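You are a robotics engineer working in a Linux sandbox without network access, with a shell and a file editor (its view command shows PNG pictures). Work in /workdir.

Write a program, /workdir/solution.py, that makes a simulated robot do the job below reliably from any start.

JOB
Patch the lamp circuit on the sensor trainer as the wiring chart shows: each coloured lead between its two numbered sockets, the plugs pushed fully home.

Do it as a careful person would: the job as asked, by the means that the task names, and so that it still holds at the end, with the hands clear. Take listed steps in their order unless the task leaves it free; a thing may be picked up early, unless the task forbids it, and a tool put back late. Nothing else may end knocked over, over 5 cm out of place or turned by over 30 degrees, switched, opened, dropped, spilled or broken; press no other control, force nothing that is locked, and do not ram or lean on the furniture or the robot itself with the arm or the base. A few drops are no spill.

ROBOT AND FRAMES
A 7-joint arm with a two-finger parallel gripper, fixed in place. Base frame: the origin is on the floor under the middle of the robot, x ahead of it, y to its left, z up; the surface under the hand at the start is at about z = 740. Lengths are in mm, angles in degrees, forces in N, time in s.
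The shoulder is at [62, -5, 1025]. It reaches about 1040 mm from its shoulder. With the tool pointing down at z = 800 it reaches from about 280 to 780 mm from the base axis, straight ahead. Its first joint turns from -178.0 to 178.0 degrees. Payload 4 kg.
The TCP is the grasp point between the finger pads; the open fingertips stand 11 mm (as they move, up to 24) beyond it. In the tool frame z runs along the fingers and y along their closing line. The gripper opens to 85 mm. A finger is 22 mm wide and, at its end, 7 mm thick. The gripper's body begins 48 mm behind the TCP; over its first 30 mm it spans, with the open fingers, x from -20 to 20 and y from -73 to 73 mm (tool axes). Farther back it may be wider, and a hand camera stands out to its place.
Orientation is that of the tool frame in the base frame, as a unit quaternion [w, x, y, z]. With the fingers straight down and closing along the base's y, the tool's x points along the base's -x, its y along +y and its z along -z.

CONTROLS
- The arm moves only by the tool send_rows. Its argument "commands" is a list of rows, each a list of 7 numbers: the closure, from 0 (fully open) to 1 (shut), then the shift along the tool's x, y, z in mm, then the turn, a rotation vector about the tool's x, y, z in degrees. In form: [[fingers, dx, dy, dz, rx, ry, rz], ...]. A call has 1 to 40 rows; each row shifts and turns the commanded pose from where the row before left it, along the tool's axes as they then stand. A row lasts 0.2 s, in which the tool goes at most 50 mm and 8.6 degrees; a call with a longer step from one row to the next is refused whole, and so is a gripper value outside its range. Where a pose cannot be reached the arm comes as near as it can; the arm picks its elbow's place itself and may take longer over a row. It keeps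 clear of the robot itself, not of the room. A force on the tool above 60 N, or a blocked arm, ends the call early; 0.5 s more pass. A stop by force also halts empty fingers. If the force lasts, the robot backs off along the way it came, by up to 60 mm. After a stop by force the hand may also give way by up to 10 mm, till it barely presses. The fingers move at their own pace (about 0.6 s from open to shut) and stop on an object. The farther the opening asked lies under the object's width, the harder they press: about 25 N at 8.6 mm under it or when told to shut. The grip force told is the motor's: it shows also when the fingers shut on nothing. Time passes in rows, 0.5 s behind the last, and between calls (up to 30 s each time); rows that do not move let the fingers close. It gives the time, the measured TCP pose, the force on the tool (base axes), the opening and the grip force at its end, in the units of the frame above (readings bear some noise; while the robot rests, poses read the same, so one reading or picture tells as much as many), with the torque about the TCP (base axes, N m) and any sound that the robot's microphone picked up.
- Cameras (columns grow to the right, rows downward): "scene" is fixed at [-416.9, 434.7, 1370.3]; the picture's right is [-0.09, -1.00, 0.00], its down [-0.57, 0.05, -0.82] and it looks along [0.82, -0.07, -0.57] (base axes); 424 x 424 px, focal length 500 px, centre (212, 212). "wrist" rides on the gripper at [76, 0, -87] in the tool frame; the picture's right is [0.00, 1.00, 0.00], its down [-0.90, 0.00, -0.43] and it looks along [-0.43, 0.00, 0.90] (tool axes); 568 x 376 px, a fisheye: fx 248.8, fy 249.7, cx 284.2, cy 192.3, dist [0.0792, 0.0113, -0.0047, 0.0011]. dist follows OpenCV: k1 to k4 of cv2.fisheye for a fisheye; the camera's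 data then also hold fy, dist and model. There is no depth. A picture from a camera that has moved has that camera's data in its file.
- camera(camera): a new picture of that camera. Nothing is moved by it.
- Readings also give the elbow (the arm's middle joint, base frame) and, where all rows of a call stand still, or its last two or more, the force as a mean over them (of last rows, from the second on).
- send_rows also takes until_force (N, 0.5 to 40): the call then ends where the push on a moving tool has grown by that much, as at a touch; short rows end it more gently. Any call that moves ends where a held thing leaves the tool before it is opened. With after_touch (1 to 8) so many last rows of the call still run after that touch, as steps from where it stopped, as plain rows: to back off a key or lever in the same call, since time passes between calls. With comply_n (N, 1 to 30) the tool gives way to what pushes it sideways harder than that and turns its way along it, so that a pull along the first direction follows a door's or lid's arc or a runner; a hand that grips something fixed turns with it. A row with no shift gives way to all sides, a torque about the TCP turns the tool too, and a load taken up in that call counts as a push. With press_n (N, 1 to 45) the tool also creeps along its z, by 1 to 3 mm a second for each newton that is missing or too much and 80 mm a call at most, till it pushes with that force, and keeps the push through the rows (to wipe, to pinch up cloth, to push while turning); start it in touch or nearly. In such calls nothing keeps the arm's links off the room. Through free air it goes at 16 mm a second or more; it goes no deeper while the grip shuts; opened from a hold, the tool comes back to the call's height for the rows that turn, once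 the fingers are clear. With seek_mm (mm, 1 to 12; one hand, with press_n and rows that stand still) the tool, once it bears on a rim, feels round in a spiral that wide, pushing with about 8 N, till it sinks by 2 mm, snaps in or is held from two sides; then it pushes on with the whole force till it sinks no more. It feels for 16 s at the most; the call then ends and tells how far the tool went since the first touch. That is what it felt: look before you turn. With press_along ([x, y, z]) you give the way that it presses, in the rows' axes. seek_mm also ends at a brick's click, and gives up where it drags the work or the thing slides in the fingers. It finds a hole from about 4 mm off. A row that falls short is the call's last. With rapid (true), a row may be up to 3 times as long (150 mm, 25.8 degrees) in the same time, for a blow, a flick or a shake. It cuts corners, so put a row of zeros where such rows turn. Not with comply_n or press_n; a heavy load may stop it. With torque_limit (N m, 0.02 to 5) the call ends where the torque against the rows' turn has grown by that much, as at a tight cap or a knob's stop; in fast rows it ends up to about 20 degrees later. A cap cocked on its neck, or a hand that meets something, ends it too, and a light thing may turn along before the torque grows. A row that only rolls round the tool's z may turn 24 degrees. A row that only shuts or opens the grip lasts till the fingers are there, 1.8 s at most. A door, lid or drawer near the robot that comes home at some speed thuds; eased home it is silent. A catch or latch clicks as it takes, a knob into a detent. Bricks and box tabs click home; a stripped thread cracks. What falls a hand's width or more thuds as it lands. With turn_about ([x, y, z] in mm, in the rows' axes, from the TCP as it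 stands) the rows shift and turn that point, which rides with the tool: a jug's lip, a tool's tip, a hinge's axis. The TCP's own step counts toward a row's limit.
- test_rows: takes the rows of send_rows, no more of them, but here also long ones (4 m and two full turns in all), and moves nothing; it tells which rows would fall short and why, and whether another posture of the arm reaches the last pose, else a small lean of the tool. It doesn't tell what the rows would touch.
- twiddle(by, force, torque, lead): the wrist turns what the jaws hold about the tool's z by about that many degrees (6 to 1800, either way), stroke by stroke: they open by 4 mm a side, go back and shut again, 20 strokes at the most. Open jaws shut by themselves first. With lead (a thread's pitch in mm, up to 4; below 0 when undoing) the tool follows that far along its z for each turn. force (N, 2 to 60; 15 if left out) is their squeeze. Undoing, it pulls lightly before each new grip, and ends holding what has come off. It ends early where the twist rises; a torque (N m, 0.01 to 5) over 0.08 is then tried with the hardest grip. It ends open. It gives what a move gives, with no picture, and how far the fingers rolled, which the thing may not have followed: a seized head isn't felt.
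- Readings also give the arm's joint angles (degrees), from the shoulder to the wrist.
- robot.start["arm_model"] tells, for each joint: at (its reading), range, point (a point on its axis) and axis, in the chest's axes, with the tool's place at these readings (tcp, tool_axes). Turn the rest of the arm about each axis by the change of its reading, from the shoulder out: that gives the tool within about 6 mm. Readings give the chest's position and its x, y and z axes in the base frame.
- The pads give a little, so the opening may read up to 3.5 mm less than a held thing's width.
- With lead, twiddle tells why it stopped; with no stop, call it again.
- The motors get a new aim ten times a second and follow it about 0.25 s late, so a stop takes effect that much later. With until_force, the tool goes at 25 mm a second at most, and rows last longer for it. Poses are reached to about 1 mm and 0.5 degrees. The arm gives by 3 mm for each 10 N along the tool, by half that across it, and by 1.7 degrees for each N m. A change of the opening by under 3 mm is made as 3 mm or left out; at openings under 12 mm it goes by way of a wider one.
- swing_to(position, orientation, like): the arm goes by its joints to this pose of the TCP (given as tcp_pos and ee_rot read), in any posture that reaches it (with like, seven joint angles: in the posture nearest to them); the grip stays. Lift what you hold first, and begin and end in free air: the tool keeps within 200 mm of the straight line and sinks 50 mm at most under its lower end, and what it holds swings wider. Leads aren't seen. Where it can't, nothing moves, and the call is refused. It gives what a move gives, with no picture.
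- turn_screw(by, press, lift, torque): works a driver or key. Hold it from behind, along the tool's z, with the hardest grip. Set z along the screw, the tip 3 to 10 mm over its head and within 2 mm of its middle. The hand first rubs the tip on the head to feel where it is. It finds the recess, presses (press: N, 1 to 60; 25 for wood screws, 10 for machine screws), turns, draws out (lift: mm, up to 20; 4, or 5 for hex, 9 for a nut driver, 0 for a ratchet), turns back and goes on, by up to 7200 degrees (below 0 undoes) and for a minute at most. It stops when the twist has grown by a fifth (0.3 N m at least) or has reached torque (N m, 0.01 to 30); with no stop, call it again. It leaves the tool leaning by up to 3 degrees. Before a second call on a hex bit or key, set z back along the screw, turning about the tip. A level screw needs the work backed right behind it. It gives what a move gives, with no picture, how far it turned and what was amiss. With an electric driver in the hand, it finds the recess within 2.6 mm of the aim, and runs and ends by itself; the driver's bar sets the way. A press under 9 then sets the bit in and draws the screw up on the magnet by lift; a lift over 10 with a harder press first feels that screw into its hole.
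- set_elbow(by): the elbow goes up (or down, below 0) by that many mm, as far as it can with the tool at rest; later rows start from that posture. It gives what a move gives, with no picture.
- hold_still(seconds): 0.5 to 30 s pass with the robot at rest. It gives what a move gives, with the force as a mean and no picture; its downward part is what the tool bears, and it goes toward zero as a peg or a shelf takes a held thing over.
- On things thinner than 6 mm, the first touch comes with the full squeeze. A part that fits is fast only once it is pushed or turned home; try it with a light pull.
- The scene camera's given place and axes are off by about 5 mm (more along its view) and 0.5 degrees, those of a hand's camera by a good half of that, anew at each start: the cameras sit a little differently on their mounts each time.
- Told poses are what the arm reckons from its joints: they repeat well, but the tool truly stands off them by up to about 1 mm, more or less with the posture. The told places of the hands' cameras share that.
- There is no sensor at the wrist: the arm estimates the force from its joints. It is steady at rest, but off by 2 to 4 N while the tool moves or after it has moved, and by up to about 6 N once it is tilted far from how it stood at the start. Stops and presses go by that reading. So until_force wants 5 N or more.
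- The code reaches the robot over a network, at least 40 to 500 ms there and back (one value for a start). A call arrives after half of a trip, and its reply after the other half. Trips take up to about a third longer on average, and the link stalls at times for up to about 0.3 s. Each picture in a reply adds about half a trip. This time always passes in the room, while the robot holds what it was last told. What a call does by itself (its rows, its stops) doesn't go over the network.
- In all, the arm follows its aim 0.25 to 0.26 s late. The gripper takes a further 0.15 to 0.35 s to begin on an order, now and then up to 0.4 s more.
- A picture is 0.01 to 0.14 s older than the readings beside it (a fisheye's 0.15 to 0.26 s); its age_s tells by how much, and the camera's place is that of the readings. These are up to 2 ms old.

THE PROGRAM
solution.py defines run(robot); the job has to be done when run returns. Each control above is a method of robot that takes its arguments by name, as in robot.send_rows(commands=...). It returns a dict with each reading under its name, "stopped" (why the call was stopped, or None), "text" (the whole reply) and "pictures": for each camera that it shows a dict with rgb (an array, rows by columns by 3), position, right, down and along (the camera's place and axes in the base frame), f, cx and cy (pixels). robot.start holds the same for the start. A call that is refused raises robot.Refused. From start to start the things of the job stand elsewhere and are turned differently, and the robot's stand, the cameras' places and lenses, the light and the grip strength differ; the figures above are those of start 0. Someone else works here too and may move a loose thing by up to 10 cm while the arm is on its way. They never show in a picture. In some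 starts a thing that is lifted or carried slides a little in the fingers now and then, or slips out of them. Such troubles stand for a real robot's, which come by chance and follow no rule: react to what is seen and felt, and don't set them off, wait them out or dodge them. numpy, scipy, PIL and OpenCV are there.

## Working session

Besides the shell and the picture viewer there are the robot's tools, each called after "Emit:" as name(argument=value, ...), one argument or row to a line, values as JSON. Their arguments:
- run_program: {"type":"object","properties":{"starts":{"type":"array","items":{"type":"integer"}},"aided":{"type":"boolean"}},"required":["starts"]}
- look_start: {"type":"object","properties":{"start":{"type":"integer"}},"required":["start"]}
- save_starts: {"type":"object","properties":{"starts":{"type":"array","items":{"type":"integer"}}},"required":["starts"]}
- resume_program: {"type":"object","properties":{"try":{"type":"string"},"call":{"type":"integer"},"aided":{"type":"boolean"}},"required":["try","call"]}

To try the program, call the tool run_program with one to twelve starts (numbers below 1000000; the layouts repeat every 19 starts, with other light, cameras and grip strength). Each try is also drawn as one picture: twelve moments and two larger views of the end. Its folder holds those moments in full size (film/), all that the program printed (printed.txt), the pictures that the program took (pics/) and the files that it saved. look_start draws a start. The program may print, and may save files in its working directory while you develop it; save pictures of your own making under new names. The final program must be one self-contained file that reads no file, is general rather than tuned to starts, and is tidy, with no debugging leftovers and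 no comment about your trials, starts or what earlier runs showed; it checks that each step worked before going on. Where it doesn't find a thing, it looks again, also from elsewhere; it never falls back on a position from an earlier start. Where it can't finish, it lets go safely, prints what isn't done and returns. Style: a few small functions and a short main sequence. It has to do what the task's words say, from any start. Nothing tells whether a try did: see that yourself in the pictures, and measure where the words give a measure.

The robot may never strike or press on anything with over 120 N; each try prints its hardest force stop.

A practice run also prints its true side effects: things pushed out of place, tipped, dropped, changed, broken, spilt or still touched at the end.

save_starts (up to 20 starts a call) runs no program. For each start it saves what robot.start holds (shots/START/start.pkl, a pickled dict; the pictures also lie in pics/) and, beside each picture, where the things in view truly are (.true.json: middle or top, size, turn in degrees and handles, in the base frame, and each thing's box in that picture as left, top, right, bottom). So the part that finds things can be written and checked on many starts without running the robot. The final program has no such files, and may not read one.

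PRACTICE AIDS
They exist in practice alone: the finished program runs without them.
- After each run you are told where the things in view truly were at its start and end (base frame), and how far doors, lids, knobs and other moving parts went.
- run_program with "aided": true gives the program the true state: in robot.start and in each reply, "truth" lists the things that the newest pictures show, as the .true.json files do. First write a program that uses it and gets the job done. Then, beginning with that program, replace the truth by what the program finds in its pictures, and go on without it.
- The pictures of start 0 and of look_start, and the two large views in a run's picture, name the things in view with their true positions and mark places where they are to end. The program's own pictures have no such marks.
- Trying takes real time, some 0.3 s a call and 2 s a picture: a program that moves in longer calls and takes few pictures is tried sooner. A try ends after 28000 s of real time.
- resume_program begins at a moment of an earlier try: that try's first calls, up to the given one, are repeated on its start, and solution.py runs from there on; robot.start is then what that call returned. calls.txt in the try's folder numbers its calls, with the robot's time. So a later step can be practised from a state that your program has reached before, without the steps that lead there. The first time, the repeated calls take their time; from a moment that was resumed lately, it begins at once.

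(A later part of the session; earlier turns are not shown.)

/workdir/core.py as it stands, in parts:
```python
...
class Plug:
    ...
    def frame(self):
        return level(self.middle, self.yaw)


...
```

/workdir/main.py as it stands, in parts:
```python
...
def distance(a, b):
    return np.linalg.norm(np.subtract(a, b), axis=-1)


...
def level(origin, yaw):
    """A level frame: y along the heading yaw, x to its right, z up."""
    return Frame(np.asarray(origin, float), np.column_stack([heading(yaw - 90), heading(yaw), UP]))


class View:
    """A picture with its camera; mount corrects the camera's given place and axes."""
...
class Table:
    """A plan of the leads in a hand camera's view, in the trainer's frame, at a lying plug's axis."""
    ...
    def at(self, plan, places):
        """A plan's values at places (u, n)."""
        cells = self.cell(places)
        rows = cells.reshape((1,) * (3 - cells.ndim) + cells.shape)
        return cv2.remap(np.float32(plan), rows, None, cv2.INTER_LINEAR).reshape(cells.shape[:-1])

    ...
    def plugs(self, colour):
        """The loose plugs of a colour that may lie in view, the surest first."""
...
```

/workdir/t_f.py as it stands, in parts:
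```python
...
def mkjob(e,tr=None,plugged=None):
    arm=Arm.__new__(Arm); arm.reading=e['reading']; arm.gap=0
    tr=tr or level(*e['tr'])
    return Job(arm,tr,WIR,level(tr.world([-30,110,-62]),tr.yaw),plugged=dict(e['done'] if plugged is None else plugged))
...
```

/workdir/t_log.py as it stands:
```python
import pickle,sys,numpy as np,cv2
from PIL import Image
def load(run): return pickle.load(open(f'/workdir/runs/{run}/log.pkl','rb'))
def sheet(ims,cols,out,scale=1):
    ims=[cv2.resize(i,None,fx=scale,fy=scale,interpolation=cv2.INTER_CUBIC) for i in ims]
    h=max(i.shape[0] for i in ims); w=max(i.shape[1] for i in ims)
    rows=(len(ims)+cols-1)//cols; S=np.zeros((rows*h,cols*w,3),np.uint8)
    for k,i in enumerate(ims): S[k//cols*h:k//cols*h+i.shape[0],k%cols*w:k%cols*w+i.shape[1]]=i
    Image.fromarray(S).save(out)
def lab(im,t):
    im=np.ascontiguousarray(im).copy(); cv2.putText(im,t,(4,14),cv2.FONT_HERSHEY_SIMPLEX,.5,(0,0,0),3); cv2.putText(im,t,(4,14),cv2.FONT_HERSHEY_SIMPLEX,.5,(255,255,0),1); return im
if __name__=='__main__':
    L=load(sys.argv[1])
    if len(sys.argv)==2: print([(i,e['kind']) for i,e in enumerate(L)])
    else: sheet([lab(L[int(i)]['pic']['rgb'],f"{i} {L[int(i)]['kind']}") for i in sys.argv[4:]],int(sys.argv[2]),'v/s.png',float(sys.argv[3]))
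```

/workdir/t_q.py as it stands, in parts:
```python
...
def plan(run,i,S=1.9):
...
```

Emit:
run_program(
  starts=[21,24,26,28,41,43,45,48,50,51,52,55],
)

```text
start 21: the program ran to its end; ended at 215 s after 69 calls; force stops 0; side effects: none; picture: runs/007_start21/film.png
truly, at the start (base frame, mm): red patch lead middle [508.0, 160.0, 743.0]; red plug middle [524.0, 253.0, 745.0], turned -29.0 degrees; red plug middle [577.0, 224.0, 745.0], turned -29.0 degrees; purple patch lead middle [349.0, 532.0, 743.0]; purple plug middle [424.0, 589.0, 745.0], turned -71.0 degrees; purple plug middle [444.0, 532.0, 745.0], turned -71.0 degrees; green patch lead middle [556.0, 50.0, 743.0]; green plug middle [562.0, 144.0, 745.0], turned -23.0 degrees; green plug middle [618.0, 121.0, 745.0], turned -23.0 degrees; black patch lead middle [343.0, 315.0, 743.0]; black plug middle [337.0, 409.0, 745.0], turned -15.0 degrees; black plug middle [395.0, 394.0, 745.0], turned -15.0 degrees; blue patch lead middle [426.0, 240.0, 743.0]; blue plug middle [463.0, 327.0, 745.0], turned -41.0 degrees; blue plug middle [508.0, 287.0, 745.0], turned -41.0 degrees; sensor trainer middle [606.0, 368.0, 779.0], turned -50.0 degrees
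truly, at the end (base frame, mm): red patch lead middle [508.0, 160.0, 743.0]; red plug middle [524.0, 253.0, 745.0], turned -29.0 degrees; red plug middle [577.0, 224.0, 745.0], turned -29.0 degrees; purple patch lead middle [349.0, 532.0, 743.0]; purple plug middle [424.0, 589.0, 745.0], turned -71.0 degrees; purple plug middle [444.0, 532.0, 745.0], turned -71.0 degrees; green patch lead middle [555.0, 50.0, 743.0]; green plug middle [562.0, 144.0, 745.0], turned -23.0 degrees; green plug middle [618.0, 121.0, 745.0], turned -23.0 degrees; black patch lead middle [629.0, -6.0, 743.0]; black plug middle [687.0, 73.0, 746.0], turned -54.0 degrees; black plug middle [728.0, 0.0, 745.0], turned -71.0 degrees; blue patch lead middle [426.0, 240.0, 743.0]; blue plug middle [463.0, 327.0, 745.0], turned -41.0 degrees; blue plug middle [508.0, 287.0, 745.0], turned -41.0 degrees; sensor trainer middle [606.0, 368.0, 779.0], turned -50.0 degrees
Not done: no red plug is fully home in socket 4.
Not done: no red plug is fully home in socket 8.
Not done: no purple plug is fully home in socket 7.
Not done: no purple plug is fully home in socket 10.
Not done: no green plug is fully home in socket 5.
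Not done: no green plug is fully home in socket 9.
Not done: no black plug is fully home in socket 2.
Not done: no black plug is fully home in socket 6.
Not done: no blue plug is fully home in socket 1.
Not done: no blue plug is fully home in socket 3.
END t=215 plugged=0 unsnapped=[] tries={}

start 24: the program ran to its end; ended at 226 s after 69 calls; force stops 0; side effects: none; picture: runs/007_start24/film.png
truly, at the start (base frame, mm): red patch lead middle [330.0, 341.0, 744.0]; red plug middle [371.0, 427.0, 746.0], turned -44.0 degrees; red plug middle [415.0, 385.0, 745.0], turned -45.0 degrees; purple patch lead middle [104.0, 619.0, 743.0]; purple plug middle [182.0, 673.0, 745.0], turned -74.0 degrees; purple plug middle [199.0, 615.0, 745.0], turned -74.0 degrees; green patch lead middle [431.0, 264.0, 743.0]; green plug middle [454.0, 355.0, 745.0], turned -33.0 degrees; green plug middle [504.0, 323.0, 745.0], turned -33.0 degrees; black patch lead middle [229.0, 494.0, 743.0]; black plug middle [247.0, 585.0, 745.0], turned -28.0 degrees; black plug middle [300.0, 557.0, 745.0], turned -32.0 degrees; blue patch lead middle [290.0, 389.0, 743.0]; blue plug middle [276.0, 481.0, 745.0], turned -11.0 degrees; blue plug middle [333.0, 473.0, 745.0], turned -9.0 degrees; sensor trainer middle [483.0, 537.0, 779.0], turned -47.0 degrees
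truly, at the end (base frame, mm): red patch lead middle [330.0, 341.0, 744.0]; red plug middle [371.0, 427.0, 746.0], turned -44.0 degrees; red plug middle [415.0, 385.0, 745.0], turned -45.0 degrees; purple patch lead middle [104.0, 619.0, 743.0]; purple plug middle [182.0, 673.0, 745.0], turned -74.0 degrees; purple plug middle [199.0, 615.0, 745.0], turned -74.0 degrees; green patch lead middle [431.0, 264.0, 743.0]; green plug middle [454.0, 355.0, 745.0], turned -33.0 degrees; green plug middle [504.0, 323.0, 745.0], turned -33.0 degrees; black patch lead middle [513.0, 173.0, 743.0]; black plug middle [565.0, 255.0, 746.0], turned -50.0 degrees; black plug middle [611.0, 186.0, 745.0], turned -67.0 degrees; blue patch lead middle [290.0, 389.0, 743.0]; blue plug middle [276.0, 481.0, 745.0], turned -11.0 degrees; blue plug middle [333.0, 473.0, 745.0], turned -9.0 degrees; sensor trainer middle [483.0, 537.0, 779.0], turned -47.0 degrees
Not done: no red plug is fully home in socket 4.
Not done: no red plug is fully home in socket 8.
Not done: no purple plug is fully home in socket 7.
Not done: no purple plug is fully home in socket 10.
Not done: no green plug is fully home in socket 5.
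Not done: no green plug is fully home in socket 9.
Not done: no black plug is fully home in socket 2.
Not done: no black plug is fully home in socket 6.
Not done: no blue plug is fully home in socket 1.
Not done: no blue plug is fully home in socket 3.
END t=226 plugged=0 unsnapped=[] tries={}

start 26: the program ran to its end; ended at 221 s after 69 calls; force stops 0; side effects: none; picture: runs/007_start26/film.png
truly, at the start (base frame, mm): red patch lead middle [454.0, 136.0, 743.0]; red plug middle [476.0, 228.0, 745.0], turned -32.0 degrees; red plug middle [527.0, 196.0, 745.0], turned -32.0 degrees; purple patch lead middle [215.0, 386.0, 743.0]; purple plug middle [269.0, 463.0, 745.0], turned -53.0 degrees; purple plug middle [305.0, 416.0, 745.0], turned -53.0 degrees; green patch lead middle [468.0, 50.0, 744.0]; green plug middle [527.0, 123.0, 746.0], turned -55.0 degrees; green plug middle [556.0, 78.0, 745.0], turned -54.0 degrees; black patch lead middle [298.0, 300.0, 743.0]; black plug middle [350.0, 378.0, 745.0], turned -52.0 degrees; black plug middle [387.0, 331.0, 745.0], turned -52.0 degrees; blue patch lead middle [379.0, 235.0, 743.0]; blue plug middle [422.0, 319.0, 745.0], turned -45.0 degrees; blue plug middle [464.0, 276.0, 745.0], turned -45.0 degrees; sensor trainer middle [528.0, 360.0, 779.0], turned -41.0 degrees
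truly, at the end (base frame, mm): red patch lead middle [454.0, 136.0, 743.0]; red plug middle [476.0, 228.0, 745.0], turned -32.0 degrees; red plug middle [527.0, 196.0, 745.0], turned -32.0 degrees; purple patch lead middle [215.0, 386.0, 743.0]; purple plug middle [269.0, 463.0, 745.0], turned -53.0 degrees; purple plug middle [305.0, 416.0, 745.0], turned -53.0 degrees; green patch lead middle [468.0, 50.0, 744.0]; green plug middle [527.0, 123.0, 746.0], turned -55.0 degrees; green plug middle [556.0, 78.0, 745.0], turned -54.0 degrees; black patch lead middle [577.0, 10.0, 743.0]; black plug middle [636.0, 95.0, 745.0], turned -48.0 degrees; black plug middle [666.0, 24.0, 746.0], turned -55.0 degrees; blue patch lead middle [379.0, 235.0, 743.0]; blue plug middle [422.0, 319.0, 745.0], turned -45.0 degrees; blue plug middle [464.0, 276.0, 745.0], turned -45.0 degrees; sensor trainer middle [528.0, 360.0, 779.0], turned -41.0 degrees
Not done: no red plug is fully home in socket 4.
Not done: no red plug is fully home in socket 8.
Not done: no purple plug is fully home in socket 7.
Not done: no purple plug is fully home in socket 10.
Not done: no green plug is fully home in socket 5.
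Not done: no green plug is fully home in socket 9.
Not done: no black plug is fully home in socket 2.
Not done: no black plug is fully home in socket 6.
Not done: no blue plug is fully home in socket 1.
Not done: no blue plug is fully home in socket 3.
END t=221 plugged=0 unsnapped=[] tries={}

start 28: the program ran to its end; ended at 220 s after 71 calls; force stops 0; side effects: none; picture: runs/007_start28/film.png
truly, at the start (base frame, mm): red patch lead middle [308.0, 189.0, 743.0]; red plug middle [333.0, 280.0, 745.0], turned -34.0 degrees; red plug middle [383.0, 246.0, 745.0], turned -34.0 degrees; purple patch lead middle [97.0, 455.0, 743.0]; purple plug middle [141.0, 539.0, 745.0], turned -46.0 degrees; purple plug middle [183.0, 496.0, 745.0], turned -46.0 degrees; green patch lead middle [424.0, 136.0, 743.0]; green plug middle [431.0, 230.0, 745.0], turned -23.0 degrees; green plug middle [487.0, 206.0, 745.0], turned -23.0 degrees; black patch lead middle [126.0, 350.0, 743.0]; black plug middle [174.0, 431.0, 745.0], turned -49.0 degrees; black plug middle [213.0, 385.0, 745.0], turned -50.0 degrees; blue patch lead middle [247.0, 283.0, 743.0]; blue plug middle [284.0, 370.0, 745.0], turned -41.0 degrees; blue plug middle [330.0, 330.0, 745.0], turned -41.0 degrees; sensor trainer middle [439.0, 416.0, 779.0], turned -45.0 degrees
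truly, at the end (base frame, mm): red patch lead middle [308.0, 189.0, 743.0]; red plug middle [333.0, 280.0, 745.0], turned -34.0 degrees; red plug middle [383.0, 246.0, 745.0], turned -34.0 degrees; purple patch lead middle [97.0, 455.0, 743.0]; purple plug middle [141.0, 539.0, 745.0], turned -46.0 degrees; purple plug middle [183.0, 496.0, 745.0], turned -46.0 degrees; green patch lead middle [424.0, 136.0, 743.0]; green plug middle [431.0, 230.0, 745.0], turned -23.0 degrees; green plug middle [487.0, 206.0, 745.0], turned -23.0 degrees; black patch lead middle [471.0, 50.0, 743.0]; black plug middle [541.0, 126.0, 745.0], turned -56.0 degrees; black plug middle [556.0, 59.0, 746.0], turned -59.0 degrees; blue patch lead middle [247.0, 283.0, 743.0]; blue plug middle [284.0, 370.0, 745.0], turned -41.0 degrees; blue plug middle [330.0, 330.0, 745.0], turned -41.0 degrees; sensor trainer middle [439.0, 416.0, 779.0], turned -45.0 degrees
Not done: no red plug is fully home in socket 4.
Not done: no red plug is fully home in socket 8.
Not done: no purple plug is fully home in socket 7.
Not done: no purple plug is fully home in socket 10.
Not done: no green plug is fully home in socket 5.
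Not done: no green plug is fully home in socket 9.
Not done: no black plug is fully home in socket 2.
Not done: no black plug is fully home in socket 6.
Not done: no blue plug is fully home in socket 1.
Not done: no blue plug is fully home in socket 3.
END t=220 plugged=0 unsnapped=[] tries={}

start 41: the program ran to its end; ended at 224 s after 69 calls; force stops 0; side effects: none; picture: runs/007_start41/film.png
truly, at the start (base frame, mm): red patch lead middle [359.0, 339.0, 743.0]; red plug middle [430.0, 391.0, 745.0], turned -75.0 degrees; red plug middle [456.0, 345.0, 745.0], turned -73.0 degrees; purple patch lead middle [182.0, 571.0, 743.0]; purple plug middle [242.0, 645.0, 745.0], turned -57.0 degrees; purple plug middle [274.0, 594.0, 745.0], turned -57.0 degrees; green patch lead middle [469.0, 231.0, 743.0]; green plug middle [521.0, 310.0, 745.0], turned -52.0 degrees; green plug middle [558.0, 263.0, 745.0], turned -52.0 degrees; black patch lead middle [277.0, 484.0, 743.0]; black plug middle [312.0, 572.0, 745.0], turned -40.0 degrees; black plug middle [358.0, 533.0, 745.0], turned -40.0 degrees; blue patch lead middle [339.0, 426.0, 743.0]; blue plug middle [389.0, 506.0, 745.0], turned -50.0 degrees; blue plug middle [426.0, 461.0, 745.0], turned -50.0 degrees
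truly, at the end (base frame, mm): red patch lead middle [359.0, 339.0, 743.0]; red plug middle [430.0, 391.0, 745.0], turned -75.0 degrees; red plug middle [456.0, 345.0, 745.0], turned -73.0 degrees; purple patch lead middle [182.0, 571.0, 743.0]; purple plug middle [242.0, 645.0, 745.0], turned -57.0 degrees; purple plug middle [274.0, 594.0, 745.0], turned -57.0 degrees; green patch lead middle [469.0, 231.0, 743.0]; green plug middle [521.0, 310.0, 745.0], turned -52.0 degrees; green plug middle [558.0, 263.0, 745.0], turned -52.0 degrees; black patch lead middle [522.0, 87.0, 736.0]; black plug middle [573.0, 166.0, 747.0], turned -49.0 degrees; black plug middle [618.0, 103.0, 745.0], turned -67.0 degrees; blue patch lead middle [339.0, 426.0, 743.0]; blue plug middle [389.0, 506.0, 745.0], turned -50.0 degrees; blue plug middle [426.0, 461.0, 745.0], turned -50.0 degrees; sensor trainer middle [507.0, 558.0, 779.0], turned -48.0 degrees
Not done: no red plug is fully home in socket 4.
Not done: no red plug is fully home in socket 8.
Not done: no purple plug is fully home in socket 7.
Not done: no purple plug is fully home in socket 10.
Not done: no green plug is fully home in socket 5.
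Not done: no green plug is fully home in socket 9.
Not done: no black plug is fully home in socket 2.
Not done: no black plug is fully home in socket 6.
Not done: no blue plug is fully home in socket 1.
Not done: no blue plug is fully home in socket 3.
END t=224 plugged=0 unsnapped=[] tries={}

start 43: the program ran to its end; ended at 209 s after 69 calls; force stops 0; side effects: none; picture: runs/007_start43/film.png
truly, at the start (base frame, mm): red patch lead middle [330.0, 341.0, 744.0]; red plug middle [371.0, 427.0, 746.0], turned -44.0 degrees; red plug middle [414.0, 385.0, 745.0], turned -45.0 degrees; purple patch lead middle [104.0, 619.0, 743.0]; purple plug middle [182.0, 673.0, 745.0], turned -74.0 degrees; purple plug middle [199.0, 616.0, 745.0], turned -74.0 degrees; green patch lead middle [431.0, 264.0, 743.0]; green plug middle [454.0, 355.0, 745.0], turned -33.0 degrees; green plug middle [504.0, 323.0, 745.0], turned -33.0 degrees; black patch lead middle [229.0, 494.0, 743.0]; black plug middle [247.0, 585.0, 745.0], turned -28.0 degrees; black plug middle [299.0, 557.0, 745.0], turned -32.0 degrees; blue patch lead middle [290.0, 389.0, 743.0]; blue plug middle [276.0, 481.0, 745.0], turned -11.0 degrees; blue plug middle [333.0, 473.0, 745.0], turned -9.0 degrees; sensor trainer middle [483.0, 537.0, 779.0], turned -46.0 degrees
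truly, at the end (base frame, mm): red patch lead middle [330.0, 341.0, 744.0]; red plug middle [371.0, 427.0, 746.0], turned -44.0 degrees; red plug middle [414.0, 385.0, 745.0], turned -45.0 degrees; purple patch lead middle [104.0, 619.0, 743.0]; purple plug middle [182.0, 673.0, 745.0], turned -74.0 degrees; purple plug middle [199.0, 616.0, 745.0], turned -74.0 degrees; green patch lead middle [431.0, 264.0, 743.0]; green plug middle [454.0, 355.0, 745.0], turned -33.0 degrees; green plug middle [504.0, 323.0, 745.0], turned -33.0 degrees; black patch lead middle [514.0, 167.0, 743.0]; black plug middle [566.0, 254.0, 746.0], turned -49.0 degrees; black plug middle [616.0, 166.0, 745.0], turned -72.0 degrees; blue patch lead middle [290.0, 389.0, 743.0]; blue plug middle [276.0, 481.0, 745.0], turned -11.0 degrees; blue plug middle [333.0, 473.0, 745.0], turned -9.0 degrees; sensor trainer middle [483.0, 537.0, 779.0], turned -46.0 degrees
Not done: no red plug is fully home in socket 4.
Not done: no red plug is fully home in socket 8.
Not done: no purple plug is fully home in socket 7.
Not done: no purple plug is fully home in socket 10.
Not done: no green plug is fully home in socket 5.
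Not done: no green plug is fully home in socket 9.
Not done: no black plug is fully home in socket 2.
Not done: no black plug is fully home in socket 6.
Not done: no blue plug is fully home in socket 1.
Not done: no blue plug is fully home in socket 3.
END t=209 plugged=0 unsnapped=[] tries={}

start 45: the program ran to its end; ended at 226 s after 69 calls; force stops 0; side effects: none; picture: runs/007_start45/film.png
truly, at the start (base frame, mm): red patch lead middle [454.0, 136.0, 743.0]; red plug middle [476.0, 228.0, 745.0], turned -32.0 degrees; red plug middle [527.0, 196.0, 745.0], turned -32.0 degrees; purple patch lead middle [215.0, 386.0, 743.0]; purple plug middle [269.0, 463.0, 745.0], turned -53.0 degrees; purple plug middle [305.0, 415.0, 745.0], turned -53.0 degrees; green patch lead middle [468.0, 50.0, 744.0]; green plug middle [527.0, 123.0, 746.0], turned -55.0 degrees; green plug middle [556.0, 78.0, 745.0], turned -54.0 degrees; black patch lead middle [298.0, 300.0, 743.0]; black plug middle [350.0, 378.0, 745.0], turned -52.0 degrees; black plug middle [387.0, 331.0, 745.0], turned -52.0 degrees; blue patch lead middle [379.0, 234.0, 743.0]; blue plug middle [422.0, 318.0, 745.0], turned -45.0 degrees; blue plug middle [464.0, 276.0, 745.0], turned -45.0 degrees; sensor trainer middle [528.0, 360.0, 779.0], turned -41.0 degrees
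truly, at the end (base frame, mm): red patch lead middle [454.0, 136.0, 743.0]; red plug middle [476.0, 228.0, 745.0], turned -32.0 degrees; red plug middle [527.0, 196.0, 745.0], turned -32.0 degrees; purple patch lead middle [215.0, 386.0, 743.0]; purple plug middle [269.0, 463.0, 745.0], turned -53.0 degrees; purple plug middle [305.0, 415.0, 745.0], turned -53.0 degrees; green patch lead middle [468.0, 50.0, 744.0]; green plug middle [527.0, 123.0, 746.0], turned -55.0 degrees; green plug middle [556.0, 78.0, 745.0], turned -54.0 degrees; black patch lead middle [629.0, -37.0, 743.0]; black plug middle [630.0, 48.0, 746.0], turned -26.0 degrees; black plug middle [699.0, 40.0, 745.0], turned -29.0 degrees; blue patch lead middle [379.0, 234.0, 743.0]; blue plug middle [422.0, 318.0, 745.0], turned -45.0 degrees; blue plug middle [464.0, 276.0, 745.0], turned -45.0 degrees; sensor trainer middle [528.0, 360.0, 779.0], turned -41.0 degrees
Not done: no red plug is fully home in socket 4.
Not done: no red plug is fully home in socket 8.
Not done: no purple plug is fully home in socket 7.
Not done: no purple plug is fully home in socket 10.
Not done: no green plug is fully home in socket 5.
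Not done: no green plug is fully home in socket 9.
Not done: no black plug is fully home in socket 2.
Not done: no black plug is fully home in socket 6.
Not done: no blue plug is fully home in socket 1.
Not done: no blue plug is fully home in socket 3.
END t=226 plugged=0 unsnapped=[] tries={}

start 48: the program ran to its end; ended at 215 s after 69 calls; force stops 0; side effects: none; picture: runs/007_start48/film.png
truly, at the start (base frame, mm): red patch lead middle [545.0, 223.0, 743.0]; red plug middle [557.0, 308.0, 745.0], turned -16.0 degrees; red plug middle [615.0, 292.0, 745.0], turned -16.0 degrees; purple patch lead middle [304.0, 449.0, 743.0]; purple plug middle [343.0, 535.0, 745.0], turned -43.0 degrees; purple plug middle [387.0, 495.0, 745.0], turned -43.0 degrees; green patch lead middle [539.0, 139.0, 743.0]; green plug middle [608.0, 203.0, 745.0], turned -66.0 degrees; green plug middle [633.0, 148.0, 745.0], turned -66.0 degrees; black patch lead middle [350.0, 349.0, 743.0]; black plug middle [378.0, 439.0, 745.0], turned -35.0 degrees; black plug middle [427.0, 404.0, 745.0], turned -35.0 degrees; blue patch lead middle [432.0, 287.0, 743.0]; blue plug middle [468.0, 374.0, 745.0], turned -41.0 degrees; blue plug middle [514.0, 334.0, 745.0], turned -41.0 degrees; sensor trainer middle [625.0, 420.0, 779.0], turned -47.0 degrees
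truly, at the end (base frame, mm): red patch lead middle [545.0, 223.0, 743.0]; red plug middle [557.0, 308.0, 745.0], turned -16.0 degrees; red plug middle [615.0, 292.0, 745.0], turned -16.0 degrees; purple patch lead middle [304.0, 449.0, 743.0]; purple plug middle [343.0, 535.0, 745.0], turned -43.0 degrees; purple plug middle [387.0, 495.0, 745.0], turned -43.0 degrees; green patch lead middle [539.0, 139.0, 743.0]; green plug middle [608.0, 203.0, 745.0], turned -66.0 degrees; green plug middle [633.0, 148.0, 745.0], turned -66.0 degrees; black patch lead middle [693.0, -28.0, 743.0]; black plug middle [702.0, 61.0, 747.0], turned -28.0 degrees; black plug middle [776.0, 34.0, 745.0], turned -39.0 degrees; blue patch lead middle [432.0, 287.0, 743.0]; blue plug middle [468.0, 374.0, 745.0], turned -41.0 degrees; blue plug middle [514.0, 334.0, 745.0], turned -41.0 degrees; sensor trainer middle [625.0, 420.0, 779.0], turned -47.0 degrees
Not done: no red plug is fully home in socket 4.
Not done: no red plug is fully home in socket 8.
Not done: no purple plug is fully home in socket 7.
Not done: no purple plug is fully home in socket 10.
Not done: no green plug is fully home in socket 5.
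Not done: no green plug is fully home in socket 9.
Not done: no black plug is fully home in socket 2.
Not done: no black plug is fully home in socket 6.
Not done: no blue plug is fully home in socket 1.
Not done: no blue plug is fully home in socket 3.
END t=215 plugged=0 unsnapped=[] tries={}

start 50: the program ran to its end; ended at 219 s after 73 calls; force stops 0; side effects: none; picture: runs/007_start50/film.png
truly, at the start (base frame, mm): red patch lead middle [382.0, 324.0, 744.0]; red plug middle [436.0, 394.0, 746.0], turned -60.0 degrees; red plug middle [476.0, 352.0, 745.0], turned -55.0 degrees; purple patch lead middle [137.0, 497.0, 742.0]; purple plug middle [180.0, 581.0, 745.0], turned -45.0 degrees; purple plug middle [222.0, 539.0, 746.0], turned -45.0 degrees; green patch lead middle [486.0, 260.0, 743.0]; green plug middle [531.0, 343.0, 745.0], turned -47.0 degrees; green plug middle [572.0, 298.0, 745.0], turned -48.0 degrees; black patch lead middle [241.0, 520.0, 743.0]; black plug middle [289.0, 601.0, 745.0], turned -49.0 degrees; black plug middle [328.0, 556.0, 745.0], turned -49.0 degrees; blue patch lead middle [334.0, 385.0, 745.0]; blue plug middle [376.0, 473.0, 745.0], turned -44.0 degrees; blue plug middle [414.0, 427.0, 745.0], turned -41.0 degrees; sensor trainer middle [507.0, 537.0, 779.0], turned -52.0 degrees
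truly, at the end (base frame, mm): red patch lead middle [382.0, 324.0, 744.0]; red plug middle [436.0, 394.0, 746.0], turned -60.0 degrees; red plug middle [476.0, 352.0, 745.0], turned -55.0 degrees; purple patch lead middle [262.0, 515.0, 743.0]; purple plug middle [184.0, 587.0, 745.0], turned 32.0 degrees; purple plug middle [292.0, 613.0, 745.0], turned 2.0 degrees; green patch lead middle [486.0, 260.0, 743.0]; green plug middle [531.0, 343.0, 745.0], turned -47.0 degrees; green plug middle [572.0, 298.0, 745.0], turned -48.0 degrees; black patch lead middle [558.0, 94.0, 743.0]; black plug middle [576.0, 194.0, 745.0], turned -28.0 degrees; black plug middle [651.0, 133.0, 746.0], turned -50.0 degrees; blue patch lead middle [334.0, 385.0, 745.0]; blue plug middle [376.0, 473.0, 745.0], turned -44.0 degrees; blue plug middle [414.0, 427.0, 745.0], turned -41.0 degrees; sensor trainer middle [507.0, 537.0, 779.0], turned -52.0 degrees
Not done: no red plug is fully home in socket 4.
Not done: no red plug is fully home in socket 8.
Not done: no purple plug is fully home in socket 7.
Not done: no purple plug is fully home in socket 10.
Not done: no green plug is fully home in socket 5.
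Not done: no green plug is fully home in socket 9.
Not done: no black plug is fully home in socket 2.
Not done: no black plug is fully home in socket 6.
Not done: no blue plug is fully home in socket 1.
Not done: no blue plug is fully home in socket 3.
END t=219 plugged=0 unsnapped=[] tries={}

start 51: the program ran to its end; ended at 215 s after 71 calls; force stops 0; side effects: none; picture: runs/007_start51/film.png
truly, at the start (base frame, mm): red patch lead middle [512.0, 219.0, 743.0]; red plug middle [514.0, 310.0, 745.0], turned -14.0 degrees; red plug middle [573.0, 296.0, 745.0], turned -14.0 degrees; purple patch lead middle [350.0, 518.0, 743.0]; purple plug middle [375.0, 609.0, 745.0], turned -33.0 degrees; purple plug middle [425.0, 576.0, 745.0], turned -33.0 degrees; green patch lead middle [545.0, 110.0, 742.0]; green plug middle [551.0, 204.0, 745.0], turned -22.0 degrees; green plug middle [607.0, 181.0, 745.0], turned -22.0 degrees; black patch lead middle [320.0, 424.0, 746.0]; black plug middle [353.0, 514.0, 746.0], turned -39.0 degrees; black plug middle [396.0, 475.0, 745.0], turned -37.0 degrees; blue patch lead middle [381.0, 371.0, 744.0]; blue plug middle [444.0, 437.0, 745.0], turned -63.0 degrees; blue plug middle [477.0, 387.0, 745.0], turned -61.0 degrees; sensor trainer middle [594.0, 440.0, 779.0], turned -44.0 degrees
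truly, at the end (base frame, mm): red patch lead middle [512.0, 219.0, 743.0]; red plug middle [514.0, 310.0, 745.0], turned -14.0 degrees; red plug middle [573.0, 296.0, 745.0], turned -14.0 degrees; purple patch lead middle [350.0, 518.0, 743.0]; purple plug middle [375.0, 609.0, 745.0], turned -33.0 degrees; purple plug middle [425.0, 576.0, 745.0], turned -33.0 degrees; green patch lead middle [545.0, 110.0, 742.0]; green plug middle [551.0, 204.0, 745.0], turned -22.0 degrees; green plug middle [607.0, 181.0, 745.0], turned -22.0 degrees; black patch lead middle [624.0, 89.0, 746.0]; black plug middle [682.0, 168.0, 748.0], turned -53.0 degrees; black plug middle [717.0, 102.0, 745.0], turned -63.0 degrees; blue patch lead middle [385.0, 413.0, 765.0]; blue plug middle [464.0, 442.0, 748.0], turned -164.0 degrees; blue plug middle [473.0, 382.0, 745.0], turned -129.0 degrees; sensor trainer middle [594.0, 440.0, 779.0], turned -44.0 degrees
Not done: no red plug is fully home in socket 4.
Not done: no red plug is fully home in socket 8.
Not done: no purple plug is fully home in socket 7.
Not done: no purple plug is fully home in socket 10.
Not done: no green plug is fully home in socket 5.
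Not done: no green plug is fully home in socket 9.
Not done: no black plug is fully home in socket 2.
Not done: no black plug is fully home in socket 6.
Not done: no blue plug is fully home in socket 1.
Not done: no blue plug is fully home in socket 3.
END t=214 plugged=0 unsnapped=[] tries={}

start 52: the program ran to its end; ended at 212 s after 69 calls; force stops 0; side effects: none; picture: runs/007_start52/film.png
truly, at the start (base frame, mm): red patch lead middle [373.0, 350.0, 742.0]; red plug middle [390.0, 443.0, 746.0], turned -29.0 degrees; red plug middle [442.0, 414.0, 745.0], turned -29.0 degrees; purple patch lead middle [186.0, 603.0, 743.0]; purple plug middle [257.0, 665.0, 745.0], turned -67.0 degrees; purple plug middle [281.0, 610.0, 745.0], turned -67.0 degrees; green patch lead middle [480.0, 338.0, 743.0]; green plug middle [518.0, 424.0, 745.0], turned -42.0 degrees; green plug middle [562.0, 384.0, 745.0], turned -42.0 degrees; black patch lead middle [303.0, 478.0, 744.0]; black plug middle [322.0, 572.0, 745.0], turned -27.0 degrees; black plug middle [366.0, 543.0, 745.0], turned -25.0 degrees; blue patch lead middle [382.0, 456.0, 743.0]; blue plug middle [426.0, 539.0, 745.0], turned -46.0 degrees; blue plug middle [467.0, 496.0, 745.0], turned -46.0 degrees
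truly, at the end (base frame, mm): red patch lead middle [373.0, 350.0, 742.0]; red plug middle [390.0, 443.0, 746.0], turned -29.0 degrees; red plug middle [442.0, 414.0, 745.0], turned -29.0 degrees; purple patch lead middle [186.0, 603.0, 743.0]; purple plug middle [257.0, 665.0, 745.0], turned -67.0 degrees; purple plug middle [281.0, 610.0, 745.0], turned -67.0 degrees; green patch lead middle [480.0, 338.0, 743.0]; green plug middle [518.0, 424.0, 745.0], turned -42.0 degrees; green plug middle [562.0, 384.0, 745.0], turned -42.0 degrees; black patch lead middle [552.0, 214.0, 743.0]; black plug middle [605.0, 296.0, 747.0], turned -50.0 degrees; black plug middle [648.0, 228.0, 745.0], turned -65.0 degrees; blue patch lead middle [382.0, 456.0, 743.0]; blue plug middle [426.0, 539.0, 745.0], turned -46.0 degrees; blue plug middle [467.0, 496.0, 745.0], turned -46.0 degrees; sensor trainer middle [518.0, 571.0, 779.0], turned -44.0 degrees
Not done: no red plug is fully home in socket 4.
Not done: no red plug is fully home in socket 8.
Not done: no purple plug is fully home in socket 7.
Not done: no purple plug is fully home in socket 10.
Not done: no green plug is fully home in socket 5.
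Not done: no green plug is fully home in socket 9.
Not done: no black plug is fully home in socket 2.
Not done: no black plug is fully home in socket 6.
Not done: no blue plug is fully home in socket 1.
Not done: no blue plug is fully home in socket 3.
END t=212 plugged=0 unsnapped=[] tries={}

start 55: the program ran to its end; ended at 227 s after 73 calls; force stops 0; side effects: none; picture: runs/007_start55/film.png
truly, at the start (base frame, mm): red patch lead middle [446.0, 168.0, 743.0]; red plug middle [515.0, 233.0, 745.0], turned -65.0 degrees; red plug middle [540.0, 179.0, 745.0], turned -65.0 degrees; purple patch lead middle [341.0, 458.0, 743.0]; purple plug middle [340.0, 552.0, 745.0], turned -18.0 degrees; purple plug middle [397.0, 534.0, 745.0], turned -18.0 degrees; green patch lead middle [527.0, 83.0, 743.0]; green plug middle [579.0, 161.0, 745.0], turned -52.0 degrees; green plug middle [616.0, 114.0, 745.0], turned -52.0 degrees; black patch lead middle [267.0, 372.0, 743.0]; black plug middle [339.0, 433.0, 746.0], turned -68.0 degrees; black plug middle [361.0, 378.0, 745.0], turned -68.0 degrees; blue patch lead middle [380.0, 247.0, 743.0]; blue plug middle [446.0, 315.0, 745.0], turned -63.0 degrees; blue plug middle [474.0, 261.0, 745.0], turned -63.0 degrees
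truly, at the end (base frame, mm): red patch lead middle [446.0, 168.0, 743.0]; red plug middle [515.0, 233.0, 745.0], turned -65.0 degrees; red plug middle [540.0, 179.0, 745.0], turned -65.0 degrees; purple patch lead middle [341.0, 458.0, 743.0]; purple plug middle [340.0, 552.0, 745.0], turned -18.0 degrees; purple plug middle [397.0, 534.0, 745.0], turned -18.0 degrees; green patch lead middle [527.0, 83.0, 743.0]; green plug middle [579.0, 161.0, 745.0], turned -52.0 degrees; green plug middle [616.0, 114.0, 745.0], turned -52.0 degrees; black patch lead middle [648.0, -15.0, 743.0]; black plug middle [701.0, 69.0, 746.0], turned -45.0 degrees; black plug middle [716.0, 30.0, 745.0], turned -33.0 degrees; blue patch lead middle [380.0, 247.0, 743.0]; blue plug middle [446.0, 315.0, 745.0], turned -63.0 degrees; blue plug middle [474.0, 261.0, 745.0], turned -63.0 degrees; sensor trainer middle [564.0, 355.0, 779.0], turned -39.0 degrees
Not done: no red plug is fully home in socket 4.
Not done: no red plug is fully home in socket 8.
Not done: no purple plug is fully home in socket 7.
Not done: no purple plug is fully home in socket 10.
Not done: no green plug is fully home in socket 5.
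Not done: no green plug is fully home in socket 9.
Not done: no black plug is fully home in socket 2.
Not done: no black plug is fully home in socket 6.
Not done: no blue plug is fully home in socket 1.
Not done: no blue plug is fully home in socket 3.
END t=227 plugged=0 unsnapped=[] tries={}
```

```bash
cd /workdir && cat > t_r.py <<'E'
from t_f import *
import glob,re
R=[]
for r in sorted(glob.glob('runs/007_*')):
    for l in open(r+'/trace.txt'):
        if 'RES' in l:
            w=l.split('RES')[1]; i,side=map(int,w.split()[:2]); nums=[float(x) for x in re.findall(r'-?\d+\.?\d*',w)]
            place,hand=np.array(nums[2:4]),np.array(nums[4:6]); P=np.array(nums[6:-1]).reshape(-1,4); idx=int(nums[-1])
            held=place-[45*side,0]; j=np.argmin(distance(P[:,:2],held)); far=P[1-j]
            R.append((i,side,r[5:],idx,place,hand,P[j],far))
R.sort(key=lambda x:x[:2]); ims=[]
for i,side,r,idx,place,hand,h,far in R:
    print(i,side,r[-2:],'far-hand',((far[:2]-hand)*[side,1]).round(),far[2]*side,' held err',((h[:2]-place+[45*side,0])*[side,1]).round(),h[2]*side,'hand short',(hand-place).round())
    e=load(r)[idx]; v=View(e['pic'],e['mount']); tr=level(*e['tr']); S=1.3
    xs,ys=place[0]+np.arange(-130,130,S),place[1]+np.arange(70,-190,-S)
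    im=v.plan(v.rgb,tr,xs,ys,-58).copy(); cv2.drawMarker(im,tuple(int(x) for x in (hand-[xs[0],ys[0]])/[S,-S]),(0,0,255),0,10,1)
    ims.append(lab(im,f'{i} {side} {r[-2:]}'))
sheet(ims,9,'v/s.png')
E
python3 t_r.py
```

```text
0 -1 26 far-hand [ 56. -22.] -32.0  held err [-1.  5.] -4.0 hand short [-0. -0.]
0 -1 28 far-hand [ 52. -18.] -29.0  held err [-1.  6.] -4.0 hand short [ 1. -0.]
0 -1 50 far-hand [  64. -142.] 100.0  held err [-1.  5.] -2.0 hand short [1. 0.]
0 1 21 far-hand [-118. -140.] 98.0  held err [ 75. -28.] -24.0 hand short [ 0. -0.]
0 1 24 far-hand [ 50. -14.] -25.0  held err [-3.  4.] -1.0 hand short [-0.  1.]
0 1 41 far-hand [45. -3.] -22.0  held err [-1.  2.] 0.0 hand short [-0.  0.]
0 1 43 far-hand [ 52. -19.] -26.0  held err [-1.  5.] -0.0 hand short [0. 0.]
0 1 45 far-hand [ 50. -14.] -25.0  held err [-1.  4.] -2.0 hand short [-0.  0.]
0 1 48 far-hand [-2.  3.] 8.0  held err [-2.  5.] -6.0 hand short [-13. -16.]
0 1 51 far-hand [ -6. -10.] 7.0  held err [-3.  4.] -6.0 hand short [-0. -0.]
0 1 52 far-hand [ 40. -19.] -28.0  held err [-1.  7.] -6.0 hand short [1. 0.]
0 1 55 far-hand [  0. -10.] 5.0  held err [-1.  4.] -5.0 hand short [-9. -8.]
1 -1 43 far-hand [ 25. -35.] -24.0  held err [-2.  5.] -7.0 hand short [-4.  9.]
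1 -1 48 far-hand [ 16. -41.] -20.0  held err [-2.  5.] -8.0 hand short [-6.  9.]
1 1 21 far-hand [ 17. -32.] -20.0  held err [-3.  4.] -6.0 hand short [ 6. 10.]
1 1 24 far-hand [ 24. -30.] -20.0  held err [-2.  4.] -4.0 hand short [ 4. 10.]
1 1 26 far-hand [ 18. -40.] -16.0  held err [0. 4.] -8.0 hand short [ 6. 10.]
1 1 28 far-hand [ 25. -29.] -22.0  held err [-2.  4.] -4.0 hand short [5. 9.]
1 1 41 far-hand [ 26. -15.] -20.0  held err [0. 5.] -2.0 hand short [ 5. 11.]
1 1 45 far-hand [ 23. -30.] -20.0  held err [0. 5.] -4.0 hand short [ 6. 10.]
1 1 50 far-hand [ -68. -150.] -96.0  held err [ 72. -17.] -20.0 hand short [6. 9.]
1 1 51 far-hand [ 19. -27.] -18.0  held err [-2.  5.] -11.0 hand short [ 5. 10.]
1 1 52 far-hand [ 27. -25.] -22.0  held err [-2.  4.] -6.0 hand short [ 5. 10.]
1 1 55 far-hand [-20. -29.] 10.0  held err [-2.  5.] -2.0 hand short [4. 9.]
2 -1 45 far-hand [ -8. -61.] -15.0  held err [-1.  3.] -12.0 hand short [-20.  25.]
2 1 21 far-hand [-138. -165.] 96.0  held err [80. -9.] -22.0 hand short [20. 25.]
2 1 24 far-hand [ 14. -30.] -20.0  held err [-2.  6.] -4.0 hand short [20. 24.]
2 1 26 far-hand [  6. -43.] -18.0  held err [1. 2.] -6.0 hand short [20. 25.]
2 1 28 far-hand [ -8. -56.] -14.0  held err [-2.  6.] -8.0 hand short [20. 26.]
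2 1 41 far-hand [ 17. -31.] -22.0  held err [1. 4.] -3.0 hand short [20. 25.]
2 1 43 far-hand [  8. -40.] -16.0  held err [1. 4.] -3.0 hand short [20. 25.]
2 1 48 far-hand [-118. -177.] -137.0  held err [82. -8.] -22.0 hand short [20. 25.]
2 1 50 far-hand [ -82. -168.] -102.0  held err [ 79. -10.] -20.0 hand short [20. 26.]
2 1 51 far-hand [ 16. -35.] -24.0  held err [-1.  4.] -8.0 hand short [20. 25.]
2 1 52 far-hand [ 19. -34.] -23.0  held err [0. 5.] -4.0 hand short [20. 25.]
2 1 55 far-hand [  5. -41.] -16.0  held err [-2.  3.] -0.0 hand short [20. 25.]
```

View /workdir/v/s.png

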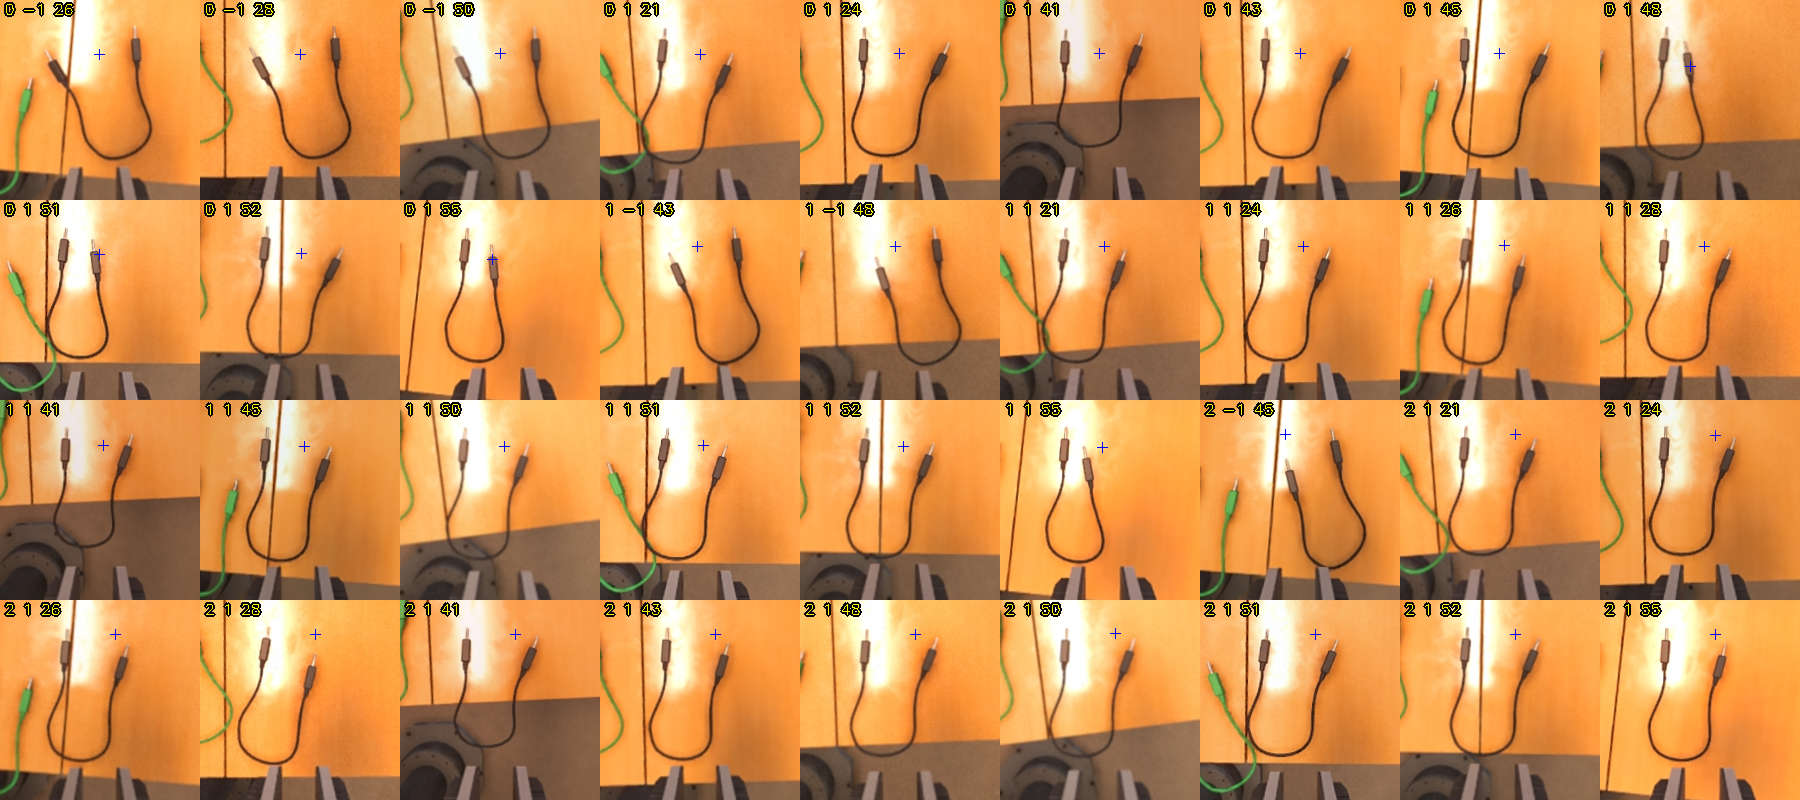

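```bash
cd /workdir && grep -h "find_plugs\|grip_site\|!!" runs/007_*/trace.txt | sed -e 's/.*find_plugs black -> /\nF /; s/.*grip_site black(.*° \(0\...\)) -> \[\([-0-9]*\),F([^)]*),\(.*\)\]/ S \1 \2 \3/' | tr -d '\n' | sed 's/F /\n/g; s/black//g'; echo; cat > t_s.py <<'E'
from t_f import *
ims=[]
for r,idx in [('21',None),('48',None),('50',None)]:
    L=load('007_start'+r)
    for l in open(f'runs/007_start{r}/trace.txt'):
        if 'RES' in l:
            i=int(l.split()[-1]); e=L[i]; v=View(e['pic'],e['mount']); job=mkjob(e); t=Table(v,job)
            P=t.plugs('black'); print(r,i,[(t.place(p.frame.origin).round().tolist(),round(p.score,2)) for p in P])
            c=t.place(v.eye); xs,ys=c[0]+np.arange(-130,130,1.3),c[1]+np.arange(70,-190,-1.3)
            ims.append((t.at(t.bodies['black'],np.stack(np.meshgrid(xs,ys),-1))[...,None]*np.array([255,255,255])).astype(np.uint8))
sheet(ims,9,'v/s.png')
E
python3 t_s.py
```

```text
[(-157,-107,38° 0.67),(-207,-141,40° 0.65)] S 0.94 4 []
[(275,-94,-8° 0.65),(345,-121,-20° 0.60)] S 0.98 4 []
[(279,-95,-8° 0.66),(352,-127,-25° 0.59)] S 0.98 4 []
[(-142,-82,18° 0.74),(-199,-101,22° 0.70)] S 0.95 4 []
[(260,-99,-8° 0.71),(335,-123,-22° 0.65)] S 0.97 4 []
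[(260,-100,2° 0.70),(357,-117,-26° 0.61)] S 0.98 4 []
[(-89,-78,-14° 0.71),(-154,-76,159° 0.62)] S 0.92 4 []
[(256,-99,-12° 0.65),(328,-120,-24° 0.60)] S 0.97 4 []
[(240,-117,39° 0.59),(349,-95,-1° 0.57)] S 0.92 4 []
[(-140,-146,-1° 0.67),(-200,-140,2° 0.65)] S 0.97 4 []
[(276,-97,-4° 0.91),(351,-121,-21° 0.73)] S 0.95 4 []
[(268,-114,36° 0.60),(371,-96,4° 0.59)] S 0.97 4 []
[(-81,-90,4° 0.73),(-143,-98,12° 0.71)] S 0.95 4 []
[(337,-181,0° 0.61),(424,-187,-28° 0.58)] S 0.98 4 []
[(338,-180,7° 0.61),(417,-191,-30° 0.59)] S 0.97 4 []
[(-139,-82,12° 0.70),(-199,-101,24° 0.69)] S 0.96 4 []
[(266,-99,-9° 0.68),(334,-118,-14° 0.61)] S 0.98 4 []
[(279,-127,20° 0.63),(355,-98,-2° 0.60)] S 0.97 4 []
[(-89,-78,-12° 0.73),(-150,-65,-6° 0.71)] S 0.94 4 []
[(249,-93,-11° 0.74),(319,-117,-18° 0.66)] S 0.97 4 []
[(249,-94,0° 0.75),(343,-114,-28° 0.62)] S 0.98 4 []
[(-183,-133,18° 0.66),(-125,-121,16° 0.66)] S 0.95 4 []
[(298,-113,-8° 0.67),(327,-131,-0° 0.59)] S 0.95 4 []
[(298,-115,-7° 0.63),(378,-128,-30° 0.58)] S 0.96 4 []
[(-127,-93,8° 0.66),(-187,-96,10° 0.65)] S 0.94 4 []
[(315,-97,-4° 0.83),(388,-116,-17° 0.71)] S 0.97 4 []
[(317,-97,-3° 0.82),(395,-110,-19° 0.69)] S 0.96 4 []
[(-166,-76,6° 0.71),(-224,-79,8° 0.67)] S 0.96 4 []
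[(256,-95,-0° 0.67),(294,-110,5° 0.60)] S 0.96 4 []
[(253,-98,-6° 0.93),(335,-110,-22° 0.81)] S 0.97 4 []
[(-90,-88,18° 0.73),(-141,-98,16° 0.69)] S 0.96 4 []
[(257,-98,-9° 0.69),(339,-123,-24° 0.63)] S 0.96 4 []
[(258,-99,-6° 0.71),(339,-115,-28° 0.61)] S 0.97 4 []
[(-175,-70,-25° 0.67),(-226,-37,-26° 0.63)] S 0.97 4 [-24,-22]
[(287,-102,-4° 0.89),(356,-121,-16° 0.76)] S 0.98 4 []
[(285,-100,-4° 0.90),(315,-125,10° 0.87)] S 0.98 4 []
21 5 [([346.0, -122.0], 0.91), ([275.0, -96.0], 0.7), ([206.0, -240.0], 0.7), ([232.0, -250.0], 0.5), ([258.0, -224.0], 0.41), ([-89.0, -355.0], 0.38), ([249.0, -190.0], 0.38), ([317.0, -223.0], 0.35)]
21 8 [([353.0, -128.0], 0.92), ([205.0, -240.0], 0.71), ([273.0, -96.0], 0.67), ([259.0, -227.0], 0.45), ([248.0, -190.0], 0.45), ([-88.0, -355.0], 0.38)]
21 11 [([358.0, -109.0], 0.91), ([205.0, -240.0], 0.74), ([276.0, -93.0], 0.68), ([232.0, -263.0], 0.46), ([336.0, -177.0], 0.37)]
48 5 [([324.0, -133.0], 0.84), ([292.0, -115.0], 0.75), ([240.0, -272.0], 0.66), ([209.0, -256.0], 0.46)]
48 8 [([376.0, -128.0], 0.86), ([241.0, -272.0], 0.64), ([292.0, -117.0], 0.6)]
48 11 [([386.0, -115.0], 0.82), ([316.0, -152.0], 0.7), ([240.0, -272.0], 0.62)]
50 5 [([390.0, -117.0], 0.89), ([301.0, -241.0], 0.58), ([314.0, -95.0], 0.51), ([359.0, -222.0], 0.36)]
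50 9 [([397.0, -110.0], 0.87), ([301.0, -242.0], 0.55), ([316.0, -96.0], 0.51), ([327.0, -221.0], 0.36)]
50 13 [([409.0, -95.0], 0.89), ([300.0, -242.0], 0.59), ([313.0, -117.0], 0.59), ([327.0, -218.0], 0.4)]
```

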